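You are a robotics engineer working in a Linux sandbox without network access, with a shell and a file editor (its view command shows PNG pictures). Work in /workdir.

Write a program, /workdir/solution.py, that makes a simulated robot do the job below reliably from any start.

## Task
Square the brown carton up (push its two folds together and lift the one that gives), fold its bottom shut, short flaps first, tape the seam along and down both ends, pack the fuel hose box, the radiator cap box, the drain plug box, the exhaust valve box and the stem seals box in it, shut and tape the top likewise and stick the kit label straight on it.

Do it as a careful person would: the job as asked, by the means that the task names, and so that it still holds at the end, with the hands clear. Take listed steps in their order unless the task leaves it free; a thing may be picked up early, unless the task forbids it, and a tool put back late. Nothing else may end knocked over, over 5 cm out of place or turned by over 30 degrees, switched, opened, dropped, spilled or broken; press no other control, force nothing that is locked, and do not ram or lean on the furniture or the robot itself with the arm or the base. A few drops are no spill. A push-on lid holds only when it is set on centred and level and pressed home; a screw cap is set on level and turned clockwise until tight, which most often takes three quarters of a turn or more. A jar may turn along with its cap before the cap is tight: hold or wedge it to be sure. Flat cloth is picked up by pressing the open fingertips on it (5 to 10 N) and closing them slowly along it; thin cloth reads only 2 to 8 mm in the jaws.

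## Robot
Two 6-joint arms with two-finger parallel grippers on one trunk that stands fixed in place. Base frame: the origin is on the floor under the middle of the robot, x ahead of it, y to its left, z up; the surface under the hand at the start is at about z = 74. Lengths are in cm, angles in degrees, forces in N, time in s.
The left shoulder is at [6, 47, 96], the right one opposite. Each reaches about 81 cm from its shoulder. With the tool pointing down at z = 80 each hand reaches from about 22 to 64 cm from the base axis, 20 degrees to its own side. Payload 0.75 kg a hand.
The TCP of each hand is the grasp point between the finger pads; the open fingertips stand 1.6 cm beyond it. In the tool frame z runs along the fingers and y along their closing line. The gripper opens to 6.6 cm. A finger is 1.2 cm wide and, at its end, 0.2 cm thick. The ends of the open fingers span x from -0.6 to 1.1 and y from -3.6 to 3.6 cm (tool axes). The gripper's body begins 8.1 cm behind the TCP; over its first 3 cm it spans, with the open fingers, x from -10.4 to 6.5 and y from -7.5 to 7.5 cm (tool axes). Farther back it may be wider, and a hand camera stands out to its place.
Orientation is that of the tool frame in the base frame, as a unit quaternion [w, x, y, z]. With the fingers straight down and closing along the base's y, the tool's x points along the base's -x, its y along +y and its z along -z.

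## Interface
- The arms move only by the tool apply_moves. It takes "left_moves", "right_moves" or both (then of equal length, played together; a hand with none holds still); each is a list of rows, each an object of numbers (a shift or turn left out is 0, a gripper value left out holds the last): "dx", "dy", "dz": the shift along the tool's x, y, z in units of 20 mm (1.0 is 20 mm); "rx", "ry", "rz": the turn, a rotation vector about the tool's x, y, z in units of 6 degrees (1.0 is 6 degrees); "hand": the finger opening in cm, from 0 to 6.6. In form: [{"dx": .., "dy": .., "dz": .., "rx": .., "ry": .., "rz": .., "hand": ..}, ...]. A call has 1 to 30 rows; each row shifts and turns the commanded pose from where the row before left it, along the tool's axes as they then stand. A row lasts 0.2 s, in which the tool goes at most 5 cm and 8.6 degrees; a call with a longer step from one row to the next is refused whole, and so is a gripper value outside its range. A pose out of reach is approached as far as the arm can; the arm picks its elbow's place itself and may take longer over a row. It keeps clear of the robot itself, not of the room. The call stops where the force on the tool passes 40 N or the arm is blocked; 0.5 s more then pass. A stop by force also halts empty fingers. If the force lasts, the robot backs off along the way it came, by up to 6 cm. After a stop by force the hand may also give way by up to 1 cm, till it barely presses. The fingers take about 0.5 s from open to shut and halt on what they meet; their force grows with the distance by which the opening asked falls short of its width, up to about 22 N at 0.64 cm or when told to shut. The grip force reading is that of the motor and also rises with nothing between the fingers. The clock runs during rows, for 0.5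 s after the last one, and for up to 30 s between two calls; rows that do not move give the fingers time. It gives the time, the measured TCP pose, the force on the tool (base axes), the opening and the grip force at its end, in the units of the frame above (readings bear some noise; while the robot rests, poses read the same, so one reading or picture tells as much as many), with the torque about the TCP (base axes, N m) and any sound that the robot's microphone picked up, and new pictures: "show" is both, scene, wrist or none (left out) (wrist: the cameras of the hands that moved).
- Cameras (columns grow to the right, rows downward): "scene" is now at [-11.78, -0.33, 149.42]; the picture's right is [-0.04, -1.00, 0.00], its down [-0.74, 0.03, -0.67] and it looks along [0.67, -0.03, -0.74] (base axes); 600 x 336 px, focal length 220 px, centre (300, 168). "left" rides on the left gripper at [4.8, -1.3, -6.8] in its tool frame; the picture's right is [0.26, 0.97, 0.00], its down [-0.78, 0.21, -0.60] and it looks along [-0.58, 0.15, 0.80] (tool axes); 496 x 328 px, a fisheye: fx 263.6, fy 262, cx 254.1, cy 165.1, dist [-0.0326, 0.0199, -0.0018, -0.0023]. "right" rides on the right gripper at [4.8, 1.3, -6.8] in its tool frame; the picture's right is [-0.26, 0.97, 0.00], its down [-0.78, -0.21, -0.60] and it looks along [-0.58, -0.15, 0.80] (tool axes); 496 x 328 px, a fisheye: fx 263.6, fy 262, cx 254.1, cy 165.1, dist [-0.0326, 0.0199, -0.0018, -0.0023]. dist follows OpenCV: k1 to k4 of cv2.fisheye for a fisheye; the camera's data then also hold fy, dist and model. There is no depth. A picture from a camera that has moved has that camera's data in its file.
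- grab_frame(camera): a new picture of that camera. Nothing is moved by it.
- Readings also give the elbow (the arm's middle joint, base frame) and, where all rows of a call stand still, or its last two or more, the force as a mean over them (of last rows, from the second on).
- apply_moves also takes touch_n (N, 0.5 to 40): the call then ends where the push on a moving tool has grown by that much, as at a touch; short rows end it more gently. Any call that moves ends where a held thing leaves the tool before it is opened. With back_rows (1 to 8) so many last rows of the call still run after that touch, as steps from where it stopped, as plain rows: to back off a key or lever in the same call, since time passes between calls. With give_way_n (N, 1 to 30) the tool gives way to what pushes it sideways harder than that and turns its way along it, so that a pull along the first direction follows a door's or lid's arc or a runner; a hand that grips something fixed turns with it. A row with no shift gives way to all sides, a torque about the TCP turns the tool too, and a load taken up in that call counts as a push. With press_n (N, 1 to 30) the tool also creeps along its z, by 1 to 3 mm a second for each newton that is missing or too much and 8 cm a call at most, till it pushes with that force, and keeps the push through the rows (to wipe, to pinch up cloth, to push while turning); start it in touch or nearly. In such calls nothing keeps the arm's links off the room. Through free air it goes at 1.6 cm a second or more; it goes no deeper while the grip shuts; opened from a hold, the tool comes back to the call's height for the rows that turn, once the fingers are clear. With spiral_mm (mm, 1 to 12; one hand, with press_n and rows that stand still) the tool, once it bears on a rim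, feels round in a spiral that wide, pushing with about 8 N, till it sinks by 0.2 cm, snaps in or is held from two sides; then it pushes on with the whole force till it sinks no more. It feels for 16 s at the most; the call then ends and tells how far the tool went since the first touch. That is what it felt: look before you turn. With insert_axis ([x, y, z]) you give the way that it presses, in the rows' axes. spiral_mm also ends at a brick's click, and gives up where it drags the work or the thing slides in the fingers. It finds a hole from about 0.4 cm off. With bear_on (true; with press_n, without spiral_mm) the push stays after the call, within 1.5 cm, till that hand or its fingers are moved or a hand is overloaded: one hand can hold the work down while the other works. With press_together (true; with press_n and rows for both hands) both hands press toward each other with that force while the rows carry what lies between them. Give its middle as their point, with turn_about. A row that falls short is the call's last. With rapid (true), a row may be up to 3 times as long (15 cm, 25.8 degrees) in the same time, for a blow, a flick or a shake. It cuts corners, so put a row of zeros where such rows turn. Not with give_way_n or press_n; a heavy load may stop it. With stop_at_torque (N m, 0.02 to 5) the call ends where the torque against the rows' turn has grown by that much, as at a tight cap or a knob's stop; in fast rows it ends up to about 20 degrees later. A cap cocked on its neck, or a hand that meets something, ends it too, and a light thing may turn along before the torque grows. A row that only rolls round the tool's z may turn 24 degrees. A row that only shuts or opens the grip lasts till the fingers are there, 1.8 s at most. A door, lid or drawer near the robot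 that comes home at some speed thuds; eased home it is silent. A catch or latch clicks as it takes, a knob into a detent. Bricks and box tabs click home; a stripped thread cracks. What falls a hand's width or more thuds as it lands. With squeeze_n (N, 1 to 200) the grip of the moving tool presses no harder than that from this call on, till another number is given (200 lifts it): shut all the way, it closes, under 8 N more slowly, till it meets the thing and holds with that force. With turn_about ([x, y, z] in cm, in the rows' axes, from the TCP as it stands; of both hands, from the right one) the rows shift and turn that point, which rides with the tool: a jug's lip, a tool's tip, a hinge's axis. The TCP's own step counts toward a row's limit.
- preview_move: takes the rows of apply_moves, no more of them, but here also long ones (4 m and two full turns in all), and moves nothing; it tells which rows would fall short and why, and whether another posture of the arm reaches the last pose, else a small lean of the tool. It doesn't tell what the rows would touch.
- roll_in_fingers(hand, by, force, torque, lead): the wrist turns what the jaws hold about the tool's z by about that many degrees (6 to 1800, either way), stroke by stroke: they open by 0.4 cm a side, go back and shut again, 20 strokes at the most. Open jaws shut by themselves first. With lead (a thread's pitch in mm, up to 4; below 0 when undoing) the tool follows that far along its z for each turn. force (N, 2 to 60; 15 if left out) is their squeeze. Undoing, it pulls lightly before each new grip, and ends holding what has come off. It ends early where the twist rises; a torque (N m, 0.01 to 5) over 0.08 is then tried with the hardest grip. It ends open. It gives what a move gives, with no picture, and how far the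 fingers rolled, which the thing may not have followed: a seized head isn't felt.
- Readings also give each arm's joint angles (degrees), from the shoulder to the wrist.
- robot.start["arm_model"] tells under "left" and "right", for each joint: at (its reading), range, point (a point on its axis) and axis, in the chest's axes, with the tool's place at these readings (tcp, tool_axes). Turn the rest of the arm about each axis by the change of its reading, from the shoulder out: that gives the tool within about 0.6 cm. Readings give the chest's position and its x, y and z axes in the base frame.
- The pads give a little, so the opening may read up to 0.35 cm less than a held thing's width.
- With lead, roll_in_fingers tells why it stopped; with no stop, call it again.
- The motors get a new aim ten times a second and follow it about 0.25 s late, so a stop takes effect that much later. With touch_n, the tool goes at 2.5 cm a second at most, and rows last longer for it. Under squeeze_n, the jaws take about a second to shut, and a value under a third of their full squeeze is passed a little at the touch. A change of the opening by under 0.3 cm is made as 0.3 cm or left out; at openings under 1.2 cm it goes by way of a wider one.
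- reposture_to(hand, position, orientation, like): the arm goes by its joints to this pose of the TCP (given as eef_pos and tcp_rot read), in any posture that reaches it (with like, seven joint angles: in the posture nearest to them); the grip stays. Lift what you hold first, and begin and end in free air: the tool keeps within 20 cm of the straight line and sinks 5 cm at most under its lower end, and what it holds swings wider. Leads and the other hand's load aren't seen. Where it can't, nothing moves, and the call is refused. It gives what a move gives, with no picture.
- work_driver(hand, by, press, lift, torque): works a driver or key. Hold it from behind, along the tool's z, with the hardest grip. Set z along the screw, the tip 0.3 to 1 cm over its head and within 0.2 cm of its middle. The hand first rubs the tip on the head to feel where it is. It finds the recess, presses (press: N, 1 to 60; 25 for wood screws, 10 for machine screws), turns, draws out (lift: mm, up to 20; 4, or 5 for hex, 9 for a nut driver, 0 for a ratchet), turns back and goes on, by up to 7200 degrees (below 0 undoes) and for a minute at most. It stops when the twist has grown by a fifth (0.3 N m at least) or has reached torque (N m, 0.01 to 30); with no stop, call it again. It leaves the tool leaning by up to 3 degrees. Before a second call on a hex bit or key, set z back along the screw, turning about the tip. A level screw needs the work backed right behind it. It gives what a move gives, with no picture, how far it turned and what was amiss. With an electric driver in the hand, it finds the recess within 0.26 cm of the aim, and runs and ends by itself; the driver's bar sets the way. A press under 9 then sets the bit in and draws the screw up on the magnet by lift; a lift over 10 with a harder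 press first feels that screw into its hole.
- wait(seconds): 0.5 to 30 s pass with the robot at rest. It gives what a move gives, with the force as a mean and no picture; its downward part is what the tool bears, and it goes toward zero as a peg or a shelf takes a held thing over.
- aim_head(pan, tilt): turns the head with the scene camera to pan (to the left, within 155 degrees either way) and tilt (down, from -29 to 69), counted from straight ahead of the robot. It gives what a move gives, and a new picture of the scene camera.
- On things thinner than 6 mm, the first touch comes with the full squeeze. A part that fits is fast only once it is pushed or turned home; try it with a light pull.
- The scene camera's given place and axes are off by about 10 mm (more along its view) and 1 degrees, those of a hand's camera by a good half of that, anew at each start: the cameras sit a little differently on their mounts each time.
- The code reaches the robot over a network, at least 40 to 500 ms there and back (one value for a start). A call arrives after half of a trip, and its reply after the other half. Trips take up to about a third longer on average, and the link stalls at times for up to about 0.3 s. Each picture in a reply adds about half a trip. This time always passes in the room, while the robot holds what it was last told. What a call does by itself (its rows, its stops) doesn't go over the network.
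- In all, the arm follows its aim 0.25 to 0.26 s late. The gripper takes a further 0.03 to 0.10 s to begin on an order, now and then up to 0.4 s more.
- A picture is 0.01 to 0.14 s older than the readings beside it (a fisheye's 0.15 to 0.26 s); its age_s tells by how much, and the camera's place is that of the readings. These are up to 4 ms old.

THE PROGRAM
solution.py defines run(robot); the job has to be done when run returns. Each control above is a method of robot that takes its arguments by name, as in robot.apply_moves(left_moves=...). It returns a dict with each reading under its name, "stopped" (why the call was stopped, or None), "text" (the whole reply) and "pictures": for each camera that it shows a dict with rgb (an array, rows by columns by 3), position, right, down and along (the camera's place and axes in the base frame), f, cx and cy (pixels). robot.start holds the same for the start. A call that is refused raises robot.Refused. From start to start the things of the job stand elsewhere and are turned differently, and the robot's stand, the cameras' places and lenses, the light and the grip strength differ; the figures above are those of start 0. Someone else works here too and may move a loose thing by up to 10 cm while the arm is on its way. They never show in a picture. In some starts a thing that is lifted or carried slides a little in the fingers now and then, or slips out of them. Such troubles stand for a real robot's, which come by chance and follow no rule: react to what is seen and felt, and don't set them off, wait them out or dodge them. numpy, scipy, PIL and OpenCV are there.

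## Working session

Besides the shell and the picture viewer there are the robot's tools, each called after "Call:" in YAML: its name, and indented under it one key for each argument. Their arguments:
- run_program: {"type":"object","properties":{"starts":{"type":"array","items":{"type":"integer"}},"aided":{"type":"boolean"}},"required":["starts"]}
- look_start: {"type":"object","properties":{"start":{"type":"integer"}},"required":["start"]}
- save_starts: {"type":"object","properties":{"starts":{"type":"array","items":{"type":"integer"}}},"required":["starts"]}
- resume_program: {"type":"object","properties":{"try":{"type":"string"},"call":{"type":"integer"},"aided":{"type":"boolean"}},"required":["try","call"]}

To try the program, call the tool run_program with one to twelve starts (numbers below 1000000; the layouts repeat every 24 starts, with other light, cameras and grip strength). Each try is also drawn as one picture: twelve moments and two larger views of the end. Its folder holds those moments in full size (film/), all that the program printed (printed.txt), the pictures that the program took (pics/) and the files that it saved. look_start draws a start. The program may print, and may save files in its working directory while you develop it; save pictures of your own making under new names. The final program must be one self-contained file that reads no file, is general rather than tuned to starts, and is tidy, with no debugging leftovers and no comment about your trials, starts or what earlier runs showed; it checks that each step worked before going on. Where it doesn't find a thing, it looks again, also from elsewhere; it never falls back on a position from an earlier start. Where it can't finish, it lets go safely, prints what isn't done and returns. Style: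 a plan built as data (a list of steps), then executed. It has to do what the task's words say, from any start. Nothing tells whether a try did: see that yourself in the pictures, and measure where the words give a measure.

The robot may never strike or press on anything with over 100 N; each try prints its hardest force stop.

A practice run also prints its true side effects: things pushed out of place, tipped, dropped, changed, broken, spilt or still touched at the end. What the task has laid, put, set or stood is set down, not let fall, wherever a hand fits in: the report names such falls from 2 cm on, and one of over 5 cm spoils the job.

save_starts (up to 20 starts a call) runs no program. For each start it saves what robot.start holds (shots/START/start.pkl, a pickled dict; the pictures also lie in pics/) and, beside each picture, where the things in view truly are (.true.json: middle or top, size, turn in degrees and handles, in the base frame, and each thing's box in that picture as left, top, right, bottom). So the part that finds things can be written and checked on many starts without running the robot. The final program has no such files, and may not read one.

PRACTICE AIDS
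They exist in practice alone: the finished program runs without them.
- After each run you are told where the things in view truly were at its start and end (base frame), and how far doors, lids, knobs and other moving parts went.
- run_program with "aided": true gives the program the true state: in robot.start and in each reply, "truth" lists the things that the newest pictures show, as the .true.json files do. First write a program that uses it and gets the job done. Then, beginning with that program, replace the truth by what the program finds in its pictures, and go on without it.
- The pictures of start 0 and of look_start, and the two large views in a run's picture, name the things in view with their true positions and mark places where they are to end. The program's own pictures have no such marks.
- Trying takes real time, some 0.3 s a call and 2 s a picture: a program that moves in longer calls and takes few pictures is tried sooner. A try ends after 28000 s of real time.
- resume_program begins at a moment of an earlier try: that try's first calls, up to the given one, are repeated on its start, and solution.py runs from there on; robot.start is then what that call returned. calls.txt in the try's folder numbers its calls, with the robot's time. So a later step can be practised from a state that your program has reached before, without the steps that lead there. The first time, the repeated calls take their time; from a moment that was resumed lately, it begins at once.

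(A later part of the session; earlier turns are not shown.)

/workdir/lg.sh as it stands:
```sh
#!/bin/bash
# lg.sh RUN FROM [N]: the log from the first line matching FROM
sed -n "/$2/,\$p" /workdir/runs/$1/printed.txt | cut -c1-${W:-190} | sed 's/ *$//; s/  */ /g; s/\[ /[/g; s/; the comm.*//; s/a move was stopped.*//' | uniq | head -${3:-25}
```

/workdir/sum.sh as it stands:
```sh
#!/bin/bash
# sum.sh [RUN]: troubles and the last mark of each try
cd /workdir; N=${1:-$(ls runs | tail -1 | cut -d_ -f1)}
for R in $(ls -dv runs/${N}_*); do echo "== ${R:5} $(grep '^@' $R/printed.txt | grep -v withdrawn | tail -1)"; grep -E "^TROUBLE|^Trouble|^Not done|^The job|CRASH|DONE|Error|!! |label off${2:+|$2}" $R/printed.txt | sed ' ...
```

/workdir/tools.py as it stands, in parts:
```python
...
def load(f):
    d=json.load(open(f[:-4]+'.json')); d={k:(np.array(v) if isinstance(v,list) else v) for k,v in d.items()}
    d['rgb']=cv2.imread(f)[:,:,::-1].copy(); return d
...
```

Call:
run_program:
  starts: [9,10,11,12,14,15]
  aided: true

```text
start 9: the program ran to its end; ended at 1117 s after 570 calls; force stops 0; side effects: none; picture: runs/118_start9/film.png
truly, at the start (base frame, cm): brown carton middle [48.8, -0.5, 74.2], turned -95.0 degrees; fuel hose box middle [47.3, 24.7, 76.0], turned 106.0 degrees; brown carton inside top [44.3, -0.1, 82.8], turned -95.0 degrees; radiator cap box middle [53.3, 37.6, 76.0], turned 115.0 degrees; drain plug box middle [61.8, 19.3, 75.3], turned -108.0 degrees; exhaust valve box middle [34.5, 22.2, 75.4], turned 125.0 degrees; stem seals box middle [40.9, 36.3, 75.1], turned 65.0 degrees; kit label middle [51.8, -41.4, 81.5], turned -123.0 degrees; brown carton front bottom flap middle [39.4, 0.4, 74.2], turned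 to 0.0 degrees (shut 90.0, open 0.0); brown carton left bottom flap middle [40.1, 3.8, 74.9], turned to 0.0 degrees (shut 90.0, open 0.0); brown carton back bottom flap middle [37.8, -16.6, 75.2], turned to 0.0 degrees (shut 90.0, open 0.0); brown carton left wall middle [49.1, 3.0, 74.9], turned to 2.0 degrees (shut 90.0, open 0.0); brown carton back wall middle [47.2, -17.4, 75.2], turned to 178.0 degrees (shut 90.0, open 0.0); brown carton left top flap middle [58.1, 2.1, 74.9], turned to 0.0 degrees (shut 90.0, open 0.0); brown carton front top flap middle [58.1, -1.4, 74.2], turned to 0.0 degrees (shut 90.0, open 0.0); brown carton back top flap middle [56.5, -18.3, 75.2], turned to 0.0 degrees (shut 90.0, open 0.0)
truly, at the end (base frame, cm): brown carton middle [40.3, -1.6, 79.2], turned -41.0 degrees; fuel hose box middle [32.5, -8.6, 76.5], turned 50.0 degrees; brown carton inside top [34.6, -8.2, 74.8], turned -41.0 degrees; radiator cap box middle [28.3, -4.0, 79.3], turned -131.0 degrees; drain plug box middle [28.0, -4.6, 76.0], turned -131.0 degrees; exhaust valve box middle [36.2, -11.0, 76.0], turned -129.0 degrees; stem seals box middle [33.0, -8.8, 79.6], turned 49.0 degrees; kit label middle [31.4, -11.8, 84.5], turned -132.0 degrees; brown carton back top flap middle [32.1, -11.8, 84.3], turned to 90.1 degrees (shut 90.0, open 0.0); brown carton right top flap middle [40.6, -13.6, 83.3], turned to 97.8 degrees (shut 90.0, open 0.0); red tape gun middle [35.2, -46.2, 76.9], turned 85.0 degrees; brown carton back wall middle [29.2, -15.0, 79.2], turned to 91.8 degrees (shut 90.0, open 0.0); brown carton right wall middle [43.9, -16.4, 79.2], turned to 88.2 degrees (shut 90.0, open 0.0); brown carton front top flap middle [37.4, -4.9, 84.3], turned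 to 90.2 degrees (shut 90.0, open 0.0); brown carton left top flap middle [28.9, -3.1, 83.9], turned to 90.0 degrees (shut 90.0, open 0.0); brown carton right bottom flap middle [40.6, -13.6, 74.5], turned to 89.7 degrees (shut 90.0, open 0.0)
truly, parts that move: brown carton front bottom flap turns from 90 (shut) to 0 (open) degrees: 0 at the start, -1.5 to 90.5 on the way, 90 at the end; brown carton left bottom flap turns from 90 (shut) to 0 (open) degrees: 0 at the start, -9.9 to 164.8 on the way, 89.7 at the end; brown carton back bottom flap turns from 90 (shut) to 0 (open) degrees: 0 at the start, -4.8 to 90.5 on the way, 90 at the end; brown carton left wall turns from 90 (shut) to 0 (open) degrees: 2 at the start, 2 to 115.6 on the way, 88.2 at the end; brown carton back wall turns from 90 (shut) to 0 (open) degrees: 178 at the start, 64.4 to 178 on the way, 91.8 at the end; brown carton left top flap turns from 90 (shut) to 0 (open) degrees: 0 at the start, -65 to 97 on the way, 90 at the end; brown carton front top flap turns from 90 (shut) to 0 (open) degrees: 0 at the start, -63.1 to 90.3 on the way, 90.2 at the end; brown carton back top flap turns from 90 (shut) to 0 (open) degrees: 0 at the start, -60.3 to 90.5 on the way, 90.1 at the end

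start 10: the program ran to its end; ended at 1483 s after 627 calls; force stops 0; side effects: none; picture: runs/118_start10/film.png
truly, at the start (base frame, cm): brown carton middle [38.5, -1.5, 74.2], turned -90.0 degrees; fuel hose box middle [57.8, 19.4, 76.0], turned -55.0 degrees; brown carton inside top [34.0, -1.5, 82.8], turned -90.0 degrees; radiator cap box middle [46.7, 39.3, 76.0], turned -6.0 degrees; drain plug box middle [28.4, 23.8, 75.3], turned 175.0 degrees; exhaust valve box middle [44.6, 22.2, 75.4], turned -15.0 degrees; stem seals box middle [30.8, 40.0, 75.1], turned -112.0 degrees; kit label middle [53.5, -50.5, 81.5], turned -90.0 degrees; brown carton back bottom flap middle [29.1, -18.5, 75.2], turned to 0.0 degrees (shut 90.0, open 0.0); brown carton back wall middle [38.5, -18.5, 75.2], turned to 178.0 degrees (shut 90.0, open 0.0); brown carton front bottom flap middle [29.1, -1.5, 74.2], turned to 0.0 degrees (shut 90.0, open 0.0); brown carton left bottom flap middle [29.5, 2.0, 74.9], turned to 0.0 degrees (shut 90.0, open 0.0); brown carton left wall middle [38.5, 2.0, 74.9], turned to 2.0 degrees (shut 90.0, open 0.0); brown carton back top flap middle [47.9, -18.5, 75.2], turned to 0.0 degrees (shut 90.0, open 0.0); brown carton front top flap middle [47.9, -1.5, 74.2], turned to 0.0 degrees (shut 90.0, open 0.0); brown carton left top flap middle [47.5, 2.0, 74.9], turned to 0.0 degrees (shut 90.0, open 0.0)
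truly, at the end (base frame, cm): brown carton middle [42.7, -3.0, 79.2], turned -40.0 degrees; fuel hose box middle [35.9, -9.8, 76.5], turned 49.0 degrees; brown carton inside top [37.2, -9.6, 74.8], turned -40.0 degrees; radiator cap box middle [31.2, -5.6, 79.3], turned 49.0 degrees; drain plug box middle [31.2, -5.8, 76.0], turned -131.0 degrees; exhaust valve box middle [39.0, -12.5, 76.0], turned 52.0 degrees; stem seals box middle [36.1, -10.3, 79.6], turned -131.0 degrees; kit label middle [34.2, -13.0, 84.5], turned -130.0 degrees; brown carton back top flap middle [34.8, -13.4, 84.3], turned to 90.1 degrees (shut 90.0, open 0.0); brown carton right top flap middle [43.3, -15.0, 83.9], turned to 89.9 degrees (shut 90.0, open 0.0); brown carton back wall middle [32.0, -16.7, 79.2], turned to 92.2 degrees (shut 90.0, open 0.0); red tape gun middle [29.6, -49.4, 76.9], turned 90.0 degrees; brown carton right wall middle [46.7, -17.7, 79.2], turned to 87.8 degrees (shut 90.0, open 0.0); brown carton front top flap middle [40.0, -6.3, 84.3], turned to 90.2 degrees (shut 90.0, open 0.0); brown carton left top flap middle [31.5, -4.6, 83.9], turned to 89.9 degrees (shut 90.0, open 0.0); brown carton back bottom flap middle [34.8, -13.4, 74.2], turned to 90.0 degrees (shut 90.0, open 0.0)
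truly, parts that move: brown carton back bottom flap turns from 90 (shut) to 0 (open) degrees: 0 at the start, -5.5 to 90.6 on the way, 90 at the end; brown carton back wall turns from 90 (shut) to 0 (open) degrees: 178 at the start, 71.2 to 178 on the way, 92.2 at the end; brown carton front bottom flap turns from 90 (shut) to 0 (open) degrees: 0 at the start, -1.8 to 90.6 on the way, 90 at the end; brown carton left bottom flap turns from 90 (shut) to 0 (open) degrees: 0 at the start, -10.9 to 166.5 on the way, 89.7 at the end; brown carton left wall turns from 90 (shut) to 0 (open) degrees: 2 at the start, 2 to 108.8 on the way, 87.8 at the end; brown carton back top flap turns from 90 (shut) to 0 (open) degrees: 0 at the start, -59.1 to 90.3 on the way, 90.1 at the end; brown carton front top flap turns from 90 (shut) to 0 (open) degrees: 0 at the start, -58.5 to 90.3 on the way, 90.2 at the end; brown carton left top flap turns from 90 (shut) to 0 (open) degrees: 0 at the start, -66.7 to 95.9 on the way, 89.9 at the end

start 11: the program ran to its end; ended at 1090 s after 581 calls; force stops 0; side effects: none; picture: runs/118_start11/film.png
truly, at the start (base frame, cm): brown carton middle [42.2, 5.7, 74.2], turned -103.0 degrees; fuel hose box middle [52.0, 38.5, 76.0], turned -80.0 degrees; brown carton inside top [37.9, 6.7, 82.8], turned -103.0 degrees; radiator cap box middle [31.4, 49.8, 76.0], turned 28.0 degrees; drain plug box middle [40.8, 37.2, 75.3], turned 167.0 degrees; exhaust valve box middle [64.2, 25.9, 75.4], turned -120.0 degrees; stem seals box middle [60.4, 35.7, 75.1], turned -13.0 degrees; kit label middle [53.4, -29.6, 81.5], turned -91.0 degrees; brown carton front bottom flap middle [33.1, 7.8, 74.2], turned to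 0.0 degrees (shut 90.0, open 0.0); brown carton back bottom flap middle [29.2, -8.7, 75.2], turned to 0.0 degrees (shut 90.0, open 0.0); brown carton left bottom flap middle [34.3, 11.2, 74.9], turned to 0.0 degrees (shut 90.0, open 0.0); brown carton back wall middle [38.4, -10.9, 75.2], turned to 178.0 degrees (shut 90.0, open 0.0); brown carton left wall middle [43.0, 9.1, 74.9], turned to 2.0 degrees (shut 90.0, open 0.0); brown carton front top flap middle [51.4, 3.5, 74.2], turned to 0.0 degrees (shut 90.0, open 0.0); brown carton back top flap middle [47.5, -13.0, 75.2], turned to 0.0 degrees (shut 90.0, open 0.0); brown carton left top flap middle [51.8, 7.0, 74.9], turned to 0.0 degrees (shut 90.0, open 0.0)
truly, at the end (base frame, cm): brown carton middle [40.1, -1.9, 79.2], turned -38.0 degrees; fuel hose box middle [33.0, -9.4, 76.5], turned -129.0 degrees; brown carton inside top [34.7, -8.7, 74.8], turned -38.0 degrees; radiator cap box middle [28.1, -5.2, 79.3], turned 50.0 degrees; drain plug box middle [28.5, -5.4, 76.0], turned -129.0 degrees; exhaust valve box middle [36.6, -11.8, 76.0], turned -128.0 degrees; stem seals box middle [33.7, -9.3, 79.6], turned 51.0 degrees; kit label middle [32.0, -12.3, 84.5], turned -129.0 degrees; brown carton back top flap middle [32.4, -12.4, 84.3], turned to 90.1 degrees (shut 90.0, open 0.0); red tape gun middle [38.1, -42.6, 76.9], turned 91.0 degrees; brown carton right top flap middle [41.0, -13.8, 83.9], turned to 90.0 degrees (shut 90.0, open 0.0); brown carton back wall middle [29.7, -15.8, 79.2], turned to 91.7 degrees (shut 90.0, open 0.0); brown carton right wall middle [44.5, -16.4, 79.2], turned to 88.3 degrees (shut 90.0, open 0.0); brown carton front top flap middle [37.4, -5.2, 84.3], turned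 to 90.2 degrees (shut 90.0, open 0.0); brown carton left top flap middle [28.8, -3.9, 83.9], turned to 89.9 degrees (shut 90.0, open 0.0); brown carton back bottom flap middle [32.4, -12.4, 74.2], turned to 90.0 degrees (shut 90.0, open 0.0)
truly, parts that move: brown carton front bottom flap turns from 90 (shut) to 0 (open) degrees: 0 at the start, -2.7 to 90.5 on the way, 90 at the end; brown carton back bottom flap turns from 90 (shut) to 0 (open) degrees: 0 at the start, -5.8 to 90.5 on the way, 90 at the end; brown carton left bottom flap turns from 90 (shut) to 0 (open) degrees: 0 at the start, -11.5 to 165.5 on the way, 89.7 at the end; brown carton back wall turns from 90 (shut) to 0 (open) degrees: 178 at the start, 65.7 to 178 on the way, 91.7 at the end; brown carton left wall turns from 90 (shut) to 0 (open) degrees: 2 at the start, 2 to 114.3 on the way, 88.3 at the end; brown carton front top flap turns from 90 (shut) to 0 (open) degrees: 0 at the start, -58 to 90.3 on the way, 90.2 at the end; brown carton back top flap turns from 90 (shut) to 0 (open) degrees: 0 at the start, -58.5 to 90.3 on the way, 90.1 at the end; brown carton left top flap turns from 90 (shut) to 0 (open) degrees: 0 at the start, -61.9 to 95.4 on the way, 89.9 at the end

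start 12: the program ran to its end; ended at 1261 s after 663 calls; force stops 0; side effects: none; picture: runs/118_start12/film.png
truly, at the start (base frame, cm): brown carton middle [34.4, 8.9, 74.2], turned -81.0 degrees; fuel hose box middle [46.9, 27.6, 76.0], turned 152.0 degrees; brown carton inside top [30.0, 8.2, 82.8], turned -81.0 degrees; radiator cap box middle [44.8, 45.4, 76.0], turned -115.0 degrees; drain plug box middle [32.7, 30.0, 75.3], turned -56.0 degrees; exhaust valve box middle [63.5, 33.6, 75.4], turned 7.0 degrees; stem seals box middle [59.6, 40.6, 75.1], turned 93.0 degrees; kit label middle [56.4, -36.2, 81.5], turned -105.0 degrees; brown carton back bottom flap middle [27.9, -9.3, 75.2], turned to 0.0 degrees (shut 90.0, open 0.0); brown carton left top flap middle [42.8, 13.8, 74.9], turned to 0.0 degrees (shut 90.0, open 0.0); brown carton left wall middle [33.9, 12.4, 74.9], turned to 2.0 degrees (shut 90.0, open 0.0); brown carton back wall middle [37.1, -7.9, 75.2], turned to 178.0 degrees (shut 90.0, open 0.0); brown carton front bottom flap middle [25.2, 7.4, 74.2], turned to 0.0 degrees (shut 90.0, open 0.0); brown carton left bottom flap middle [25.0, 11.0, 74.9], turned to 0.0 degrees (shut 90.0, open 0.0); brown carton front top flap middle [43.7, 10.4, 74.2], turned to 0.0 degrees (shut 90.0, open 0.0); brown carton back top flap middle [46.4, -6.4, 75.2], turned to 0.0 degrees (shut 90.0, open 0.0)
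truly, at the end (base frame, cm): brown carton middle [42.0, -2.9, 79.2], turned -38.0 degrees; fuel hose box middle [35.1, -10.4, 76.5], turned -129.0 degrees; brown carton inside top [36.7, -9.7, 74.8], turned -38.0 degrees; radiator cap box middle [30.3, -6.5, 79.3], turned -129.0 degrees; drain plug box middle [30.6, -6.6, 76.0], turned 52.0 degrees; exhaust valve box middle [38.6, -12.8, 76.0], turned 52.0 degrees; stem seals box middle [35.6, -10.6, 79.6], turned -128.0 degrees; kit label middle [33.7, -12.9, 84.5], turned -126.0 degrees; brown carton back top flap middle [34.5, -13.6, 84.3], turned to 90.2 degrees (shut 90.0, open 0.0); brown carton back wall middle [31.8, -17.0, 79.2], turned to 92.2 degrees (shut 90.0, open 0.0); brown carton right top flap middle [43.0, -14.9, 83.4], turned to 96.3 degrees (shut 90.0, open 0.0); red tape gun middle [41.8, -41.6, 76.9], turned 86.0 degrees; brown carton right wall middle [46.5, -17.5, 79.2], turned to 87.8 degrees (shut 90.0, open 0.0); brown carton front top flap middle [39.4, -6.3, 84.3], turned to 90.2 degrees (shut 90.0, open 0.0); brown carton left top flap middle [30.8, -5.0, 83.9], turned to 89.9 degrees (shut 90.0, open 0.0); brown carton back bottom flap middle [34.5, -13.6, 74.2], turned to 90.0 degrees (shut 90.0, open 0.0)
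truly, parts that move: brown carton back bottom flap turns from 90 (shut) to 0 (open) degrees: 0 at the start, -6.1 to 90.4 on the way, 90 at the end; brown carton left top flap turns from 90 (shut) to 0 (open) degrees: 0 at the start, -62.3 to 95.7 on the way, 89.9 at the end; brown carton left wall turns from 90 (shut) to 0 (open) degrees: 2 at the start, 2 to 110 on the way, 87.8 at the end; brown carton back wall turns from 90 (shut) to 0 (open) degrees: 178 at the start, 69.9 to 178 on the way, 92.2 at the end; brown carton front bottom flap turns from 90 (shut) to 0 (open) degrees: 0 at the start, -4.7 to 90.5 on the way, 90 at the end; brown carton left bottom flap turns from 90 (shut) to 0 (open) degrees: 0 at the start, -11.3 to 166 on the way, 89.7 at the end; brown carton front top flap turns from 90 (shut) to 0 (open) degrees: 0 at the start, -57.2 to 90.3 on the way, 90.2 at the end; brown carton back top flap turns from 90 (shut) to 0 (open) degrees: 0 at the start, -61.4 to 90.4 on the way, 90.2 at the end

start 14: the program ran to its end; ended at 1509 s after 688 calls; force stops 0; side effects: none; picture: runs/118_start14/film.png
truly, at the start (base frame, cm): brown carton middle [43.5, 13.5, 74.2], turned -90.0 degrees; fuel hose box middle [38.9, 54.5, 76.0], turned 36.0 degrees; brown carton inside top [39.0, 13.5, 82.8], turned -90.0 degrees; radiator cap box middle [53.1, 38.1, 76.0], turned -91.0 degrees; drain plug box middle [64.7, 33.7, 75.3], turned 153.0 degrees; exhaust valve box middle [33.4, 32.0, 75.4], turned 139.0 degrees; stem seals box middle [28.2, 46.9, 75.1], turned -84.0 degrees; kit label middle [58.5, -35.5, 81.5], turned -90.0 degrees; brown carton back bottom flap middle [34.1, -3.5, 75.2], turned to 0.0 degrees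 (shut 90.0, open 0.0); brown carton front bottom flap middle [34.1, 13.5, 74.2], turned to 0.0 degrees (shut 90.0, open 0.0); brown carton left bottom flap middle [34.5, 17.0, 74.9], turned to 0.0 degrees (shut 90.0, open 0.0); brown carton back wall middle [43.5, -3.5, 75.2], turned to 178.0 degrees (shut 90.0, open 0.0); brown carton left wall middle [43.5, 17.0, 74.9], turned to 2.0 degrees (shut 90.0, open 0.0); brown carton back top flap middle [52.9, -3.5, 75.2], turned to 0.0 degrees (shut 90.0, open 0.0); brown carton front top flap middle [52.9, 13.5, 74.2], turned to 0.0 degrees (shut 90.0, open 0.0); brown carton left top flap middle [52.5, 17.0, 74.9], turned to 0.0 degrees (shut 90.0, open 0.0)
truly, at the end (base frame, cm): brown carton middle [42.2, 4.6, 79.2], turned -44.0 degrees; fuel hose box middle [34.7, -2.0, 76.5], turned 46.0 degrees; brown carton inside top [36.2, -1.7, 74.8], turned -44.0 degrees; radiator cap box middle [30.4, 2.4, 79.3], turned -135.0 degrees; drain plug box middle [31.6, 3.0, 76.0], turned -137.0 degrees; exhaust valve box middle [38.0, -4.8, 76.0], turned 47.0 degrees; stem seals box middle [35.1, -2.4, 79.6], turned -134.0 degrees; kit label middle [32.7, -4.4, 84.5], turned -132.0 degrees; red tape gun middle [35.1, -35.1, 76.9], turned 91.0 degrees; brown carton right top flap middle [42.0, -7.5, 83.9], turned to 89.8 degrees (shut 90.0, open 0.0); brown carton back top flap middle [33.6, -5.3, 84.3], turned to 89.9 degrees (shut 90.0, open 0.0); brown carton back wall middle [30.6, -8.4, 79.2], turned to 92.3 degrees (shut 90.0, open 0.0); brown carton left top flap middle [30.9, 3.7, 83.9], turned to 89.8 degrees (shut 90.0, open 0.0); brown carton right wall middle [45.2, -10.4, 79.2], turned to 87.7 degrees (shut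 90.0, open 0.0); brown carton left wall middle [27.7, 6.6, 79.2], turned to 87.7 degrees (shut 90.0, open 0.0); brown carton front top flap middle [39.2, 1.5, 84.3], turned to 90.1 degrees (shut 90.0, open 0.0)
truly, parts that move: brown carton back bottom flap turns from 90 (shut) to 0 (open) degrees: 0 at the start, -4.8 to 90.4 on the way, 90 at the end; brown carton front bottom flap turns from 90 (shut) to 0 (open) degrees: 0 at the start, -3.3 to 90.4 on the way, 90 at the end; brown carton left bottom flap turns from 90 (shut) to 0 (open) degrees: 0 at the start, -10.8 to 162.4 on the way, 89.7 at the end; brown carton back wall turns from 90 (shut) to 0 (open) degrees: 178 at the start, 69.9 to 178 on the way, 92.3 at the end; brown carton left wall turns from 90 (shut) to 0 (open) degrees: 2 at the start, 2 to 110.1 on the way, 87.7 at the end; brown carton back top flap turns from 90 (shut) to 0 (open) degrees: 0 at the start, -53 to 90.3 on the way, 89.9 at the end; brown carton front top flap turns from 90 (shut) to 0 (open) degrees: 0 at the start, -63.3 to 90.3 on the way, 90.1 at the end; brown carton left top flap turns from 90 (shut) to 0 (open) degrees: 0 at the start, -66.1 to 95.6 on the way, 89.8 at the end

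start 15: the program ran to its end; ended at 313 s after 156 calls; force stops 3, the hardest at 47 N; side effects: none; picture: runs/118_start15/film.png
truly, at the start (base frame, cm): brown carton middle [31.9, -1.6, 74.2], turned -90.0 degrees; fuel hose box middle [52.4, -8.0, 76.0], turned -119.0 degrees; brown carton inside top [27.4, -1.6, 82.8], turned -90.0 degrees; radiator cap box middle [38.8, 27.2, 76.0], turned -124.0 degrees; drain plug box middle [26.9, 20.0, 75.3], turned -76.0 degrees; exhaust valve box middle [62.4, 16.9, 75.4], turned -177.0 degrees; stem seals box middle [31.9, 42.4, 75.1], turned -74.0 degrees; kit label middle [42.2, -41.7, 81.5], turned -87.0 degrees; brown carton front bottom flap middle [22.5, -1.7, 74.2], turned to 0.0 degrees (shut 90.0, open 0.0); brown carton left wall middle [31.9, 1.9, 74.9], turned to 2.0 degrees (shut 90.0, open 0.0); brown carton left bottom flap middle [22.9, 1.8, 74.9], turned to 0.0 degrees (shut 90.0, open 0.0); brown carton back wall middle [32.0, -18.6, 75.2], turned to 178.0 degrees (shut 90.0, open 0.0); brown carton back bottom flap middle [22.6, -18.7, 75.2], turned to 0.0 degrees (shut 90.0, open 0.0); brown carton front top flap middle [41.3, -1.6, 74.2], turned to 0.0 degrees (shut 90.0, open 0.0); brown carton left top flap middle [40.9, 2.0, 74.9], turned to 0.0 degrees (shut 90.0, open 0.0); brown carton back top flap middle [41.4, -18.5, 75.2], turned to 0.0 degrees (shut 90.0, open 0.0)
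truly, at the end (base frame, cm): fuel hose box middle [56.3, 45.9, 76.0], turned -90.0 degrees; brown carton inside top [41.7, 5.9, 82.8], turned -90.0 degrees; radiator cap box middle [46.4, 54.1, 76.0], turned -90.0 degrees; drain plug box middle [32.3, 55.8, 75.3], turned 0.0 degrees; exhaust valve box middle [60.4, 57.6, 75.4], turned -178.0 degrees; stem seals box middle [31.9, 42.4, 75.1], turned -74.0 degrees; kit label middle [42.2, -41.7, 81.5], turned -87.0 degrees; label feeder middle [44.8, -41.5, 77.7], turned -87.0 degrees; red tape gun middle [29.2, -51.0, 76.9], turned 89.0 degrees; brown carton right bottom flap middle [37.1, -14.6, 74.5], turned to -0.0 degrees (shut 90.0, open 0.0); brown carton back bottom flap middle [36.7, -11.1, 75.2], turned to 0.0 degrees (shut 90.0, open 0.0); brown carton left bottom flap middle [37.2, 9.4, 74.9], turned to 0.0 degrees (shut 90.0, open 0.0); brown carton back wall middle [46.1, -11.1, 75.2], turned to 178.0 degrees (shut 90.0, open 0.0); brown carton left wall middle [46.2, 9.4, 74.9], turned to 2.0 degrees (shut 90.0, open 0.0); brown carton front bottom flap middle [36.8, 5.9, 74.2], turned to 0.1 degrees (shut 90.0, open 0.0); brown carton back top flap middle [55.5, -11.1, 75.2], turned to 0.0 degrees (shut 90.0, open 0.0)
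truly, parts that move: brown carton front bottom flap turns from 90 (shut) to 0 (open) degrees: 0 at the start, 0 to 0.1 on the way, 0.1 at the end; brown carton left wall turns from 90 (shut) to 0 (open) degrees: 2 at the start, 2 to 2 on the way, 2 at the end; brown carton left bottom flap turns from 90 (shut) to 0 (open) degrees: 0 at the start, 0 to 0 on the way, 0 at the end; brown carton back wall turns from 90 (shut) to 0 (open) degrees: 178 at the start, 178 to 178 on the way, 178 at the end; brown carton back bottom flap turns from 90 (shut) to 0 (open) degrees: 0 at the start, 0 to 0 on the way, 0 at the end; brown carton front top flap turns from 90 (shut) to 0 (open) degrees: 0 at the start, 0 to 0 on the way, 0 at the end; brown carton left top flap turns from 90 (shut) to 0 (open) degrees: 0 at the start, 0 to 0 on the way, 0 at the end; brown carton back top flap turns from 90 (shut) to 0 (open) degrees: 0 at the start, 0 to 0 on the way, 0 at the end
```

```bash
cd /workdir; L=14 ./sum.sh 118; ./lg.sh 118_start15 "make_room" 24
```

```text
== 118_start9 @570 t1115 12 press_label
label off [ 0.1 -0. 0.2] 0 0.77
label off [ 0.2 -0.6 0.2] 0 0.9
label off [ 0.2 -0.6 0.2] 0 0.9
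DONE
== 118_start10 @627 t1480 12 press_label
TROUBLE _hold:1965 injected
TROUBLE _hold:1965 injected
label off [-0.2 0.6 0.4] -1 0.75
label off [-0.2 -0.1 0.2] 0 0.96
label off [-0.2 -0.1 0.2] 0 0.96
DONE
== 118_start11 @581 t1088 12 press_label
label off [0.2 0.3 0.3] -1 0.8
label off [ 0.2 -0.3 0.2] -1 0.97
label off [ 0.3 -0.3 0.2] -1 0.97
DONE
== 118_start12 @663 t1259 12 press_label
TROUBLE _hold:1965 injected
 !! stop at call 413 row 4 (left hand): the held thing left the tool
TROUBLE pack:1554 the held thing slipped out
TROUBLE _hold:1965 injected
label off [-0.3 0.8 0.5] -1 0.83
label off [-0.8 0.3 0.3] 2 0.77
label off [-0.7 -0.3 0.2] 2 0.96
label off [-0.7 -0.3 0.2] 2 0.96
DONE
== 118_start14 @688 t1507 12 press_label
TROUBLE check_tape:1484 tape is lacking on the near end
 !! stop at call 626 row 22 (right hand): the arm was blocked
label off [-0.1 0.4 0.5] -1 0.75
label off [-0.3 0.2 0.4] 2 0.73
label off [-0.2 -0.4 0.2] 2 0.97
label off [-0.1 -0.4 0.2] 2 0.97
DONE
== 118_start15 @141 t283 2 slide_flat
 !! stop at call 113 row 6 (right hand): F 47
TROUBLE break_open:1117 
 !! stop at call 129 row 6 (right hand): F 42
TROUBLE break_open:1117 
 !! stop at call 145 row 6 (right hand): F 43
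TROUBLE break_open:1117 
@101 t211 1 make_room
 T: p [32. -10.1 74.7] yaw 90 tilt 90 sq 2 B[] T[]
 slide_flat:1096 l e [-0.1 -0.2 0.9] F [-5 9 19] w6.6 r e [0.1 0. 0.8] F [-6 -12 29] w6.6
 T: p [46.2 -2.6 74.7] yaw 90 tilt 90 sq 2 B[] T[]
@109 t226 2 slide_flat
 T: p [46.2 -2.6 74.7] yaw 90 tilt 90 sq 2 B[] T[]
 !! stop at call 113 row 6 (right hand): the force on the tool passed its limit at 47
TROUBLE break_open:1117 
 T: p [46.2 -2.6 74.7] yaw 90 tilt 90 sq 2 B[] T[]
@124 t252 withdrawn
 T: p [46.2 -2.6 74.7] yaw 90 tilt 90 sq 2 B[] T[]
@125 t252 2 slide_flat
 T: p [46.2 -2.6 74.7] yaw 90 tilt 90 sq 2 B[] T[]
 !! stop at call 129 row 6 (right hand): the force on the tool passed its limit at 42
TROUBLE break_open:1117 
 T: p [46.2 -2.6 74.7] yaw 90 tilt 90 sq 2 B[] T[]
@140 t283 withdrawn
 T: p [46.2 -2.6 74.7] yaw 90 tilt 90 sq 2 B[] T[]
@141 t283 2 slide_flat
 T: p [46.2 -2.6 74.7] yaw 90 tilt 90 sq 2 B[] T[]
 !! stop at call 145 row 6 (right hand): the force on the tool passed its limit at 43
TROUBLE break_open:1117 
 T: p [46.2 -2.6 74.7] yaw 90 tilt 90 sq 2 B[] T[]
@156 t312 withdrawn
```

```bash
cd /workdir && cat at.py; sed -n 108,116p runs/118_start15/calls.txt | cut -c1-250; ./at.py 118_start15:111:s 118_start15:124:s; python3 - <<'E'
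import json,glob
for i in range(24):
    T={}
    for f in glob.glob(f'/workdir/shots/{i}/pics/*.true.json'):
        d=json.load(open(f)); d=d if isinstance(d,list) else d.get('things',d)
        for t in d: T[t['name']]=t
    print(i,[(n,T[n].get('centre') or T[n].get('middle'),T[n].get('yaw'),T[n].get('size')) for n in ('label feeder','red tape gun') if n in T])
E
```

```text
#!/usr/bin/env python3
# at.py RUN:CALL:cam[:step] ...: the recorded picture of that camera at or before a call (step -1: the one before, 1: the next)
from rec import *
ims=[]
for a in sys.argv[1:]:
    run,call,cam,*st=a.split(':'); cam={'s':'scene','l':'left','r':'right'}[cam]
    R=[r for r in recs(run) if cam in r['pics'] and r['run']==run]; i=max(i for i,r in enumerate(R) if r['n']<=int(call))+int(st[0] if st else 0); r=R[i]; im=r['pics'][cam]['rgb']
    im=cv2.resize(im[40:260,140:460] if cam=='scene' else im[::-1,::-1],(400,275),interpolation=cv2.INTER_CUBIC); cv2.putText(im,f'{run[4:]} {r["n"]} {r["kind"]}',(3,12),0,.4,(255,255,0)); ims.append(im)
sheet(ims,min(3,len(ims)))
108 225.6 s apply_moves
109 225.6 s grab_frame
110 226.7 s grab_frame
111 228.5 s apply_moves
112 228.5 s grab_frame
113 231.1 s apply_moves
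114 231.9 s reposture_to
115 232.7 s reposture_to
116 233.5 s reposture_to
0 []
1 [('red tape gun', [37.1, -47.2, 76.9], 70.0, [30.7, 12.5, 5.8])]
2 []
3 []
4 [('red tape gun', [35.9, -42.2, 76.9], 67.0, [30.7, 12.5, 5.8])]
5 []
6 []
7 []
8 []
9 []
10 []
11 []
12 []
13 []
14 []
15 []
16 [('label feeder', [49.1, -22.6, 77.7], -85.0, [12.0, 11.8, 7.5])]
17 []
18 []
19 [('label feeder', [56.1, -40.5, 77.7], -90.0, [12.0, 11.8, 7.5]), ('red tape gun', [30.0, -39.7, 76.9], 90.0, [30.7, 12.5, 5.8])]
20 [('red tape gun', [35.0, -39.6, 76.9], 90.0, [30.7, 12.5, 5.8])]
21 []
22 []
23 []
```

View /workdir/v/a.png

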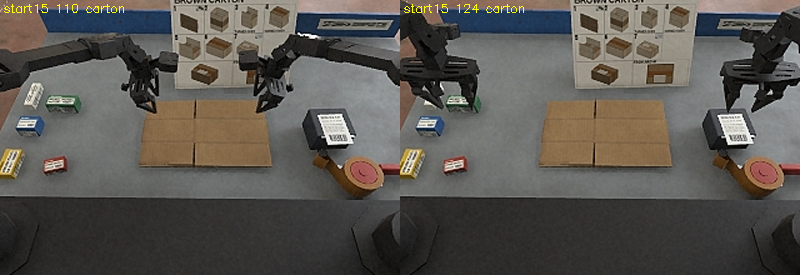

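```bash
cd /workdir && python3 - <<'E'
import json,glob
for i in range(24):
    T={}
    for f in glob.glob(f'/workdir/shots/{i}/pics/*.true.json'):
        d=json.load(open(f)); d=d if isinstance(d,list) else d.get('things',d)
        for t in d: T[t['name']]=t
    print(i,[(T[n].get('centre')[:2],T[n].get('yaw')) for n in ('kit label','brown carton inside') if n in T], end=' | ')
E
python3 - <<'E'
import cv2,numpy as np
ims=[cv2.imread(f'/workdir/shots/{i}/pics/000_scene.png')[70:270,150:480] for i in range(15,24)]
for i,im in zip(range(15,24),ims): cv2.putText(im,str(i),(3,190),0,.5,(0,255,255))
cv2.imwrite('/workdir/v/a.png',np.vstack([np.hstack(ims[k:k+3]) for k in (0,3,6)]))
E
```

```text
Traceback (most recent call last):
  File "<stdin>", line 7, in <module>
TypeError: 'NoneType' object is not subscriptable
```

View /workdir/v/a.png

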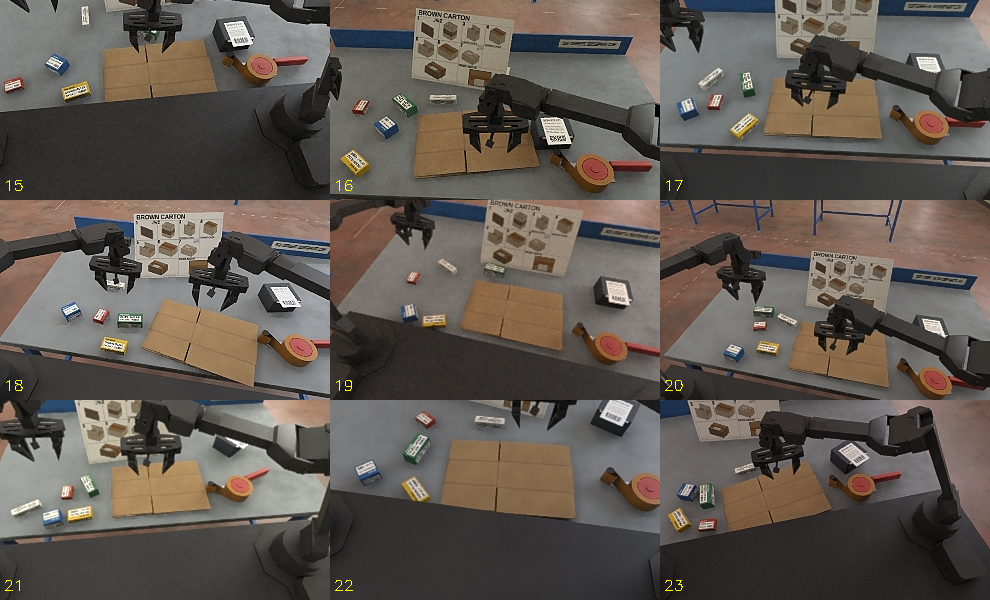

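```bash
cd /workdir && python3 - <<'E'
import json,glob
for i in range(24):
    T={}
    for f in glob.glob(f'/workdir/shots/{i}/pics/*.true.json'):
        d=json.load(open(f)); d=d if isinstance(d,list) else d.get('things',d)
        for t in d: T[t['name']]=t
    print(i,*[(*T[n].get('centre')[:2],T[n].get('yaw')) for n in ('kit label',) if n in T], end=' | ')
E
grep -n "def on_table" -A12 src/eyes.py; grep -n "table" src/eyes.py src/vision.py | head -20
```

```text
0 (43.5, -40.1, -114.0) | 1 (55.9, -44.1, -66.0) | 2 (58.5, -45.5, -90.0) | 3 (48.5, -48.3, -82.0) | 4 (53.3, -44.9, -81.0) | 5 (53.5, -40.5, -90.0) | 6 (58.5, -50.5, -90.0) | 7 (66.3, -35.4, -119.0) | 8 (59.8, -43.7, -95.0) | 9 (51.8, -41.4, -123.0) | 10 (53.5, -50.5, -90.0) | 11 (53.4, -29.6, -91.0) | 12 (56.4, -36.2, -105.0) | 13 (50.9, -39.8, -87.0) | 14 (58.5, -35.5, -90.0) | 15 (42.2, -41.7, -87.0) | 16 (46.5, -22.8, -85.0) | 17 (58.5, -40.5, -90.0) | 18 (61.6, -45.8, -77.0) | 19 (53.5, -40.5, -90.0) | 20 (58.5, -40.5, -90.0) | 21 (63.8, -50.9, -53.0) | 22 (62.5, -35.3, -115.0) | 23 (43.4, -32.4, -65.0) | 181:    def on_table(self, points):
182-        """How far inside the table's edge the points lie."""
183-        return -(points[:, :2] @ self.table[:, :2].T + self.table[:, 2]).max(1)
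src/eyes.py:18:    """What stands out from the table: of the white box only its top."""
src/eyes.py:30:        self.head = self.table = None
src/eyes.py:67:        self.table = ConvexHull(spots[grey.ravel(), :2]).equations
src/eyes.py:107:        """The poses of these boxes on the table, if the head sees them all."""
src/eyes.py:109:        table = np.where(np.abs(view.rgb - 1).max(-1, keepdims=True) < 0.3, view.rgb, 1)
src/eyes.py:110:        view.rgb /= cv2.medianBlur((table * 128).astype(np.uint8), 41) / 128
src/eyes.py:112:        spots = spots[self.on_table(spots) > 0]
src/eyes.py:181:    def on_table(self, points):
src/eyes.py:182:        """How far inside the table's edge the points lie."""
src/eyes.py:183:        return -(points[:, :2] @ self.table[:, :2].T + self.table[:, 2]).max(1)
src/vision.py:30:    """A picture, its colours scaled so that the grey table reads 1, and its camera (axes: right, down, along)."""
```

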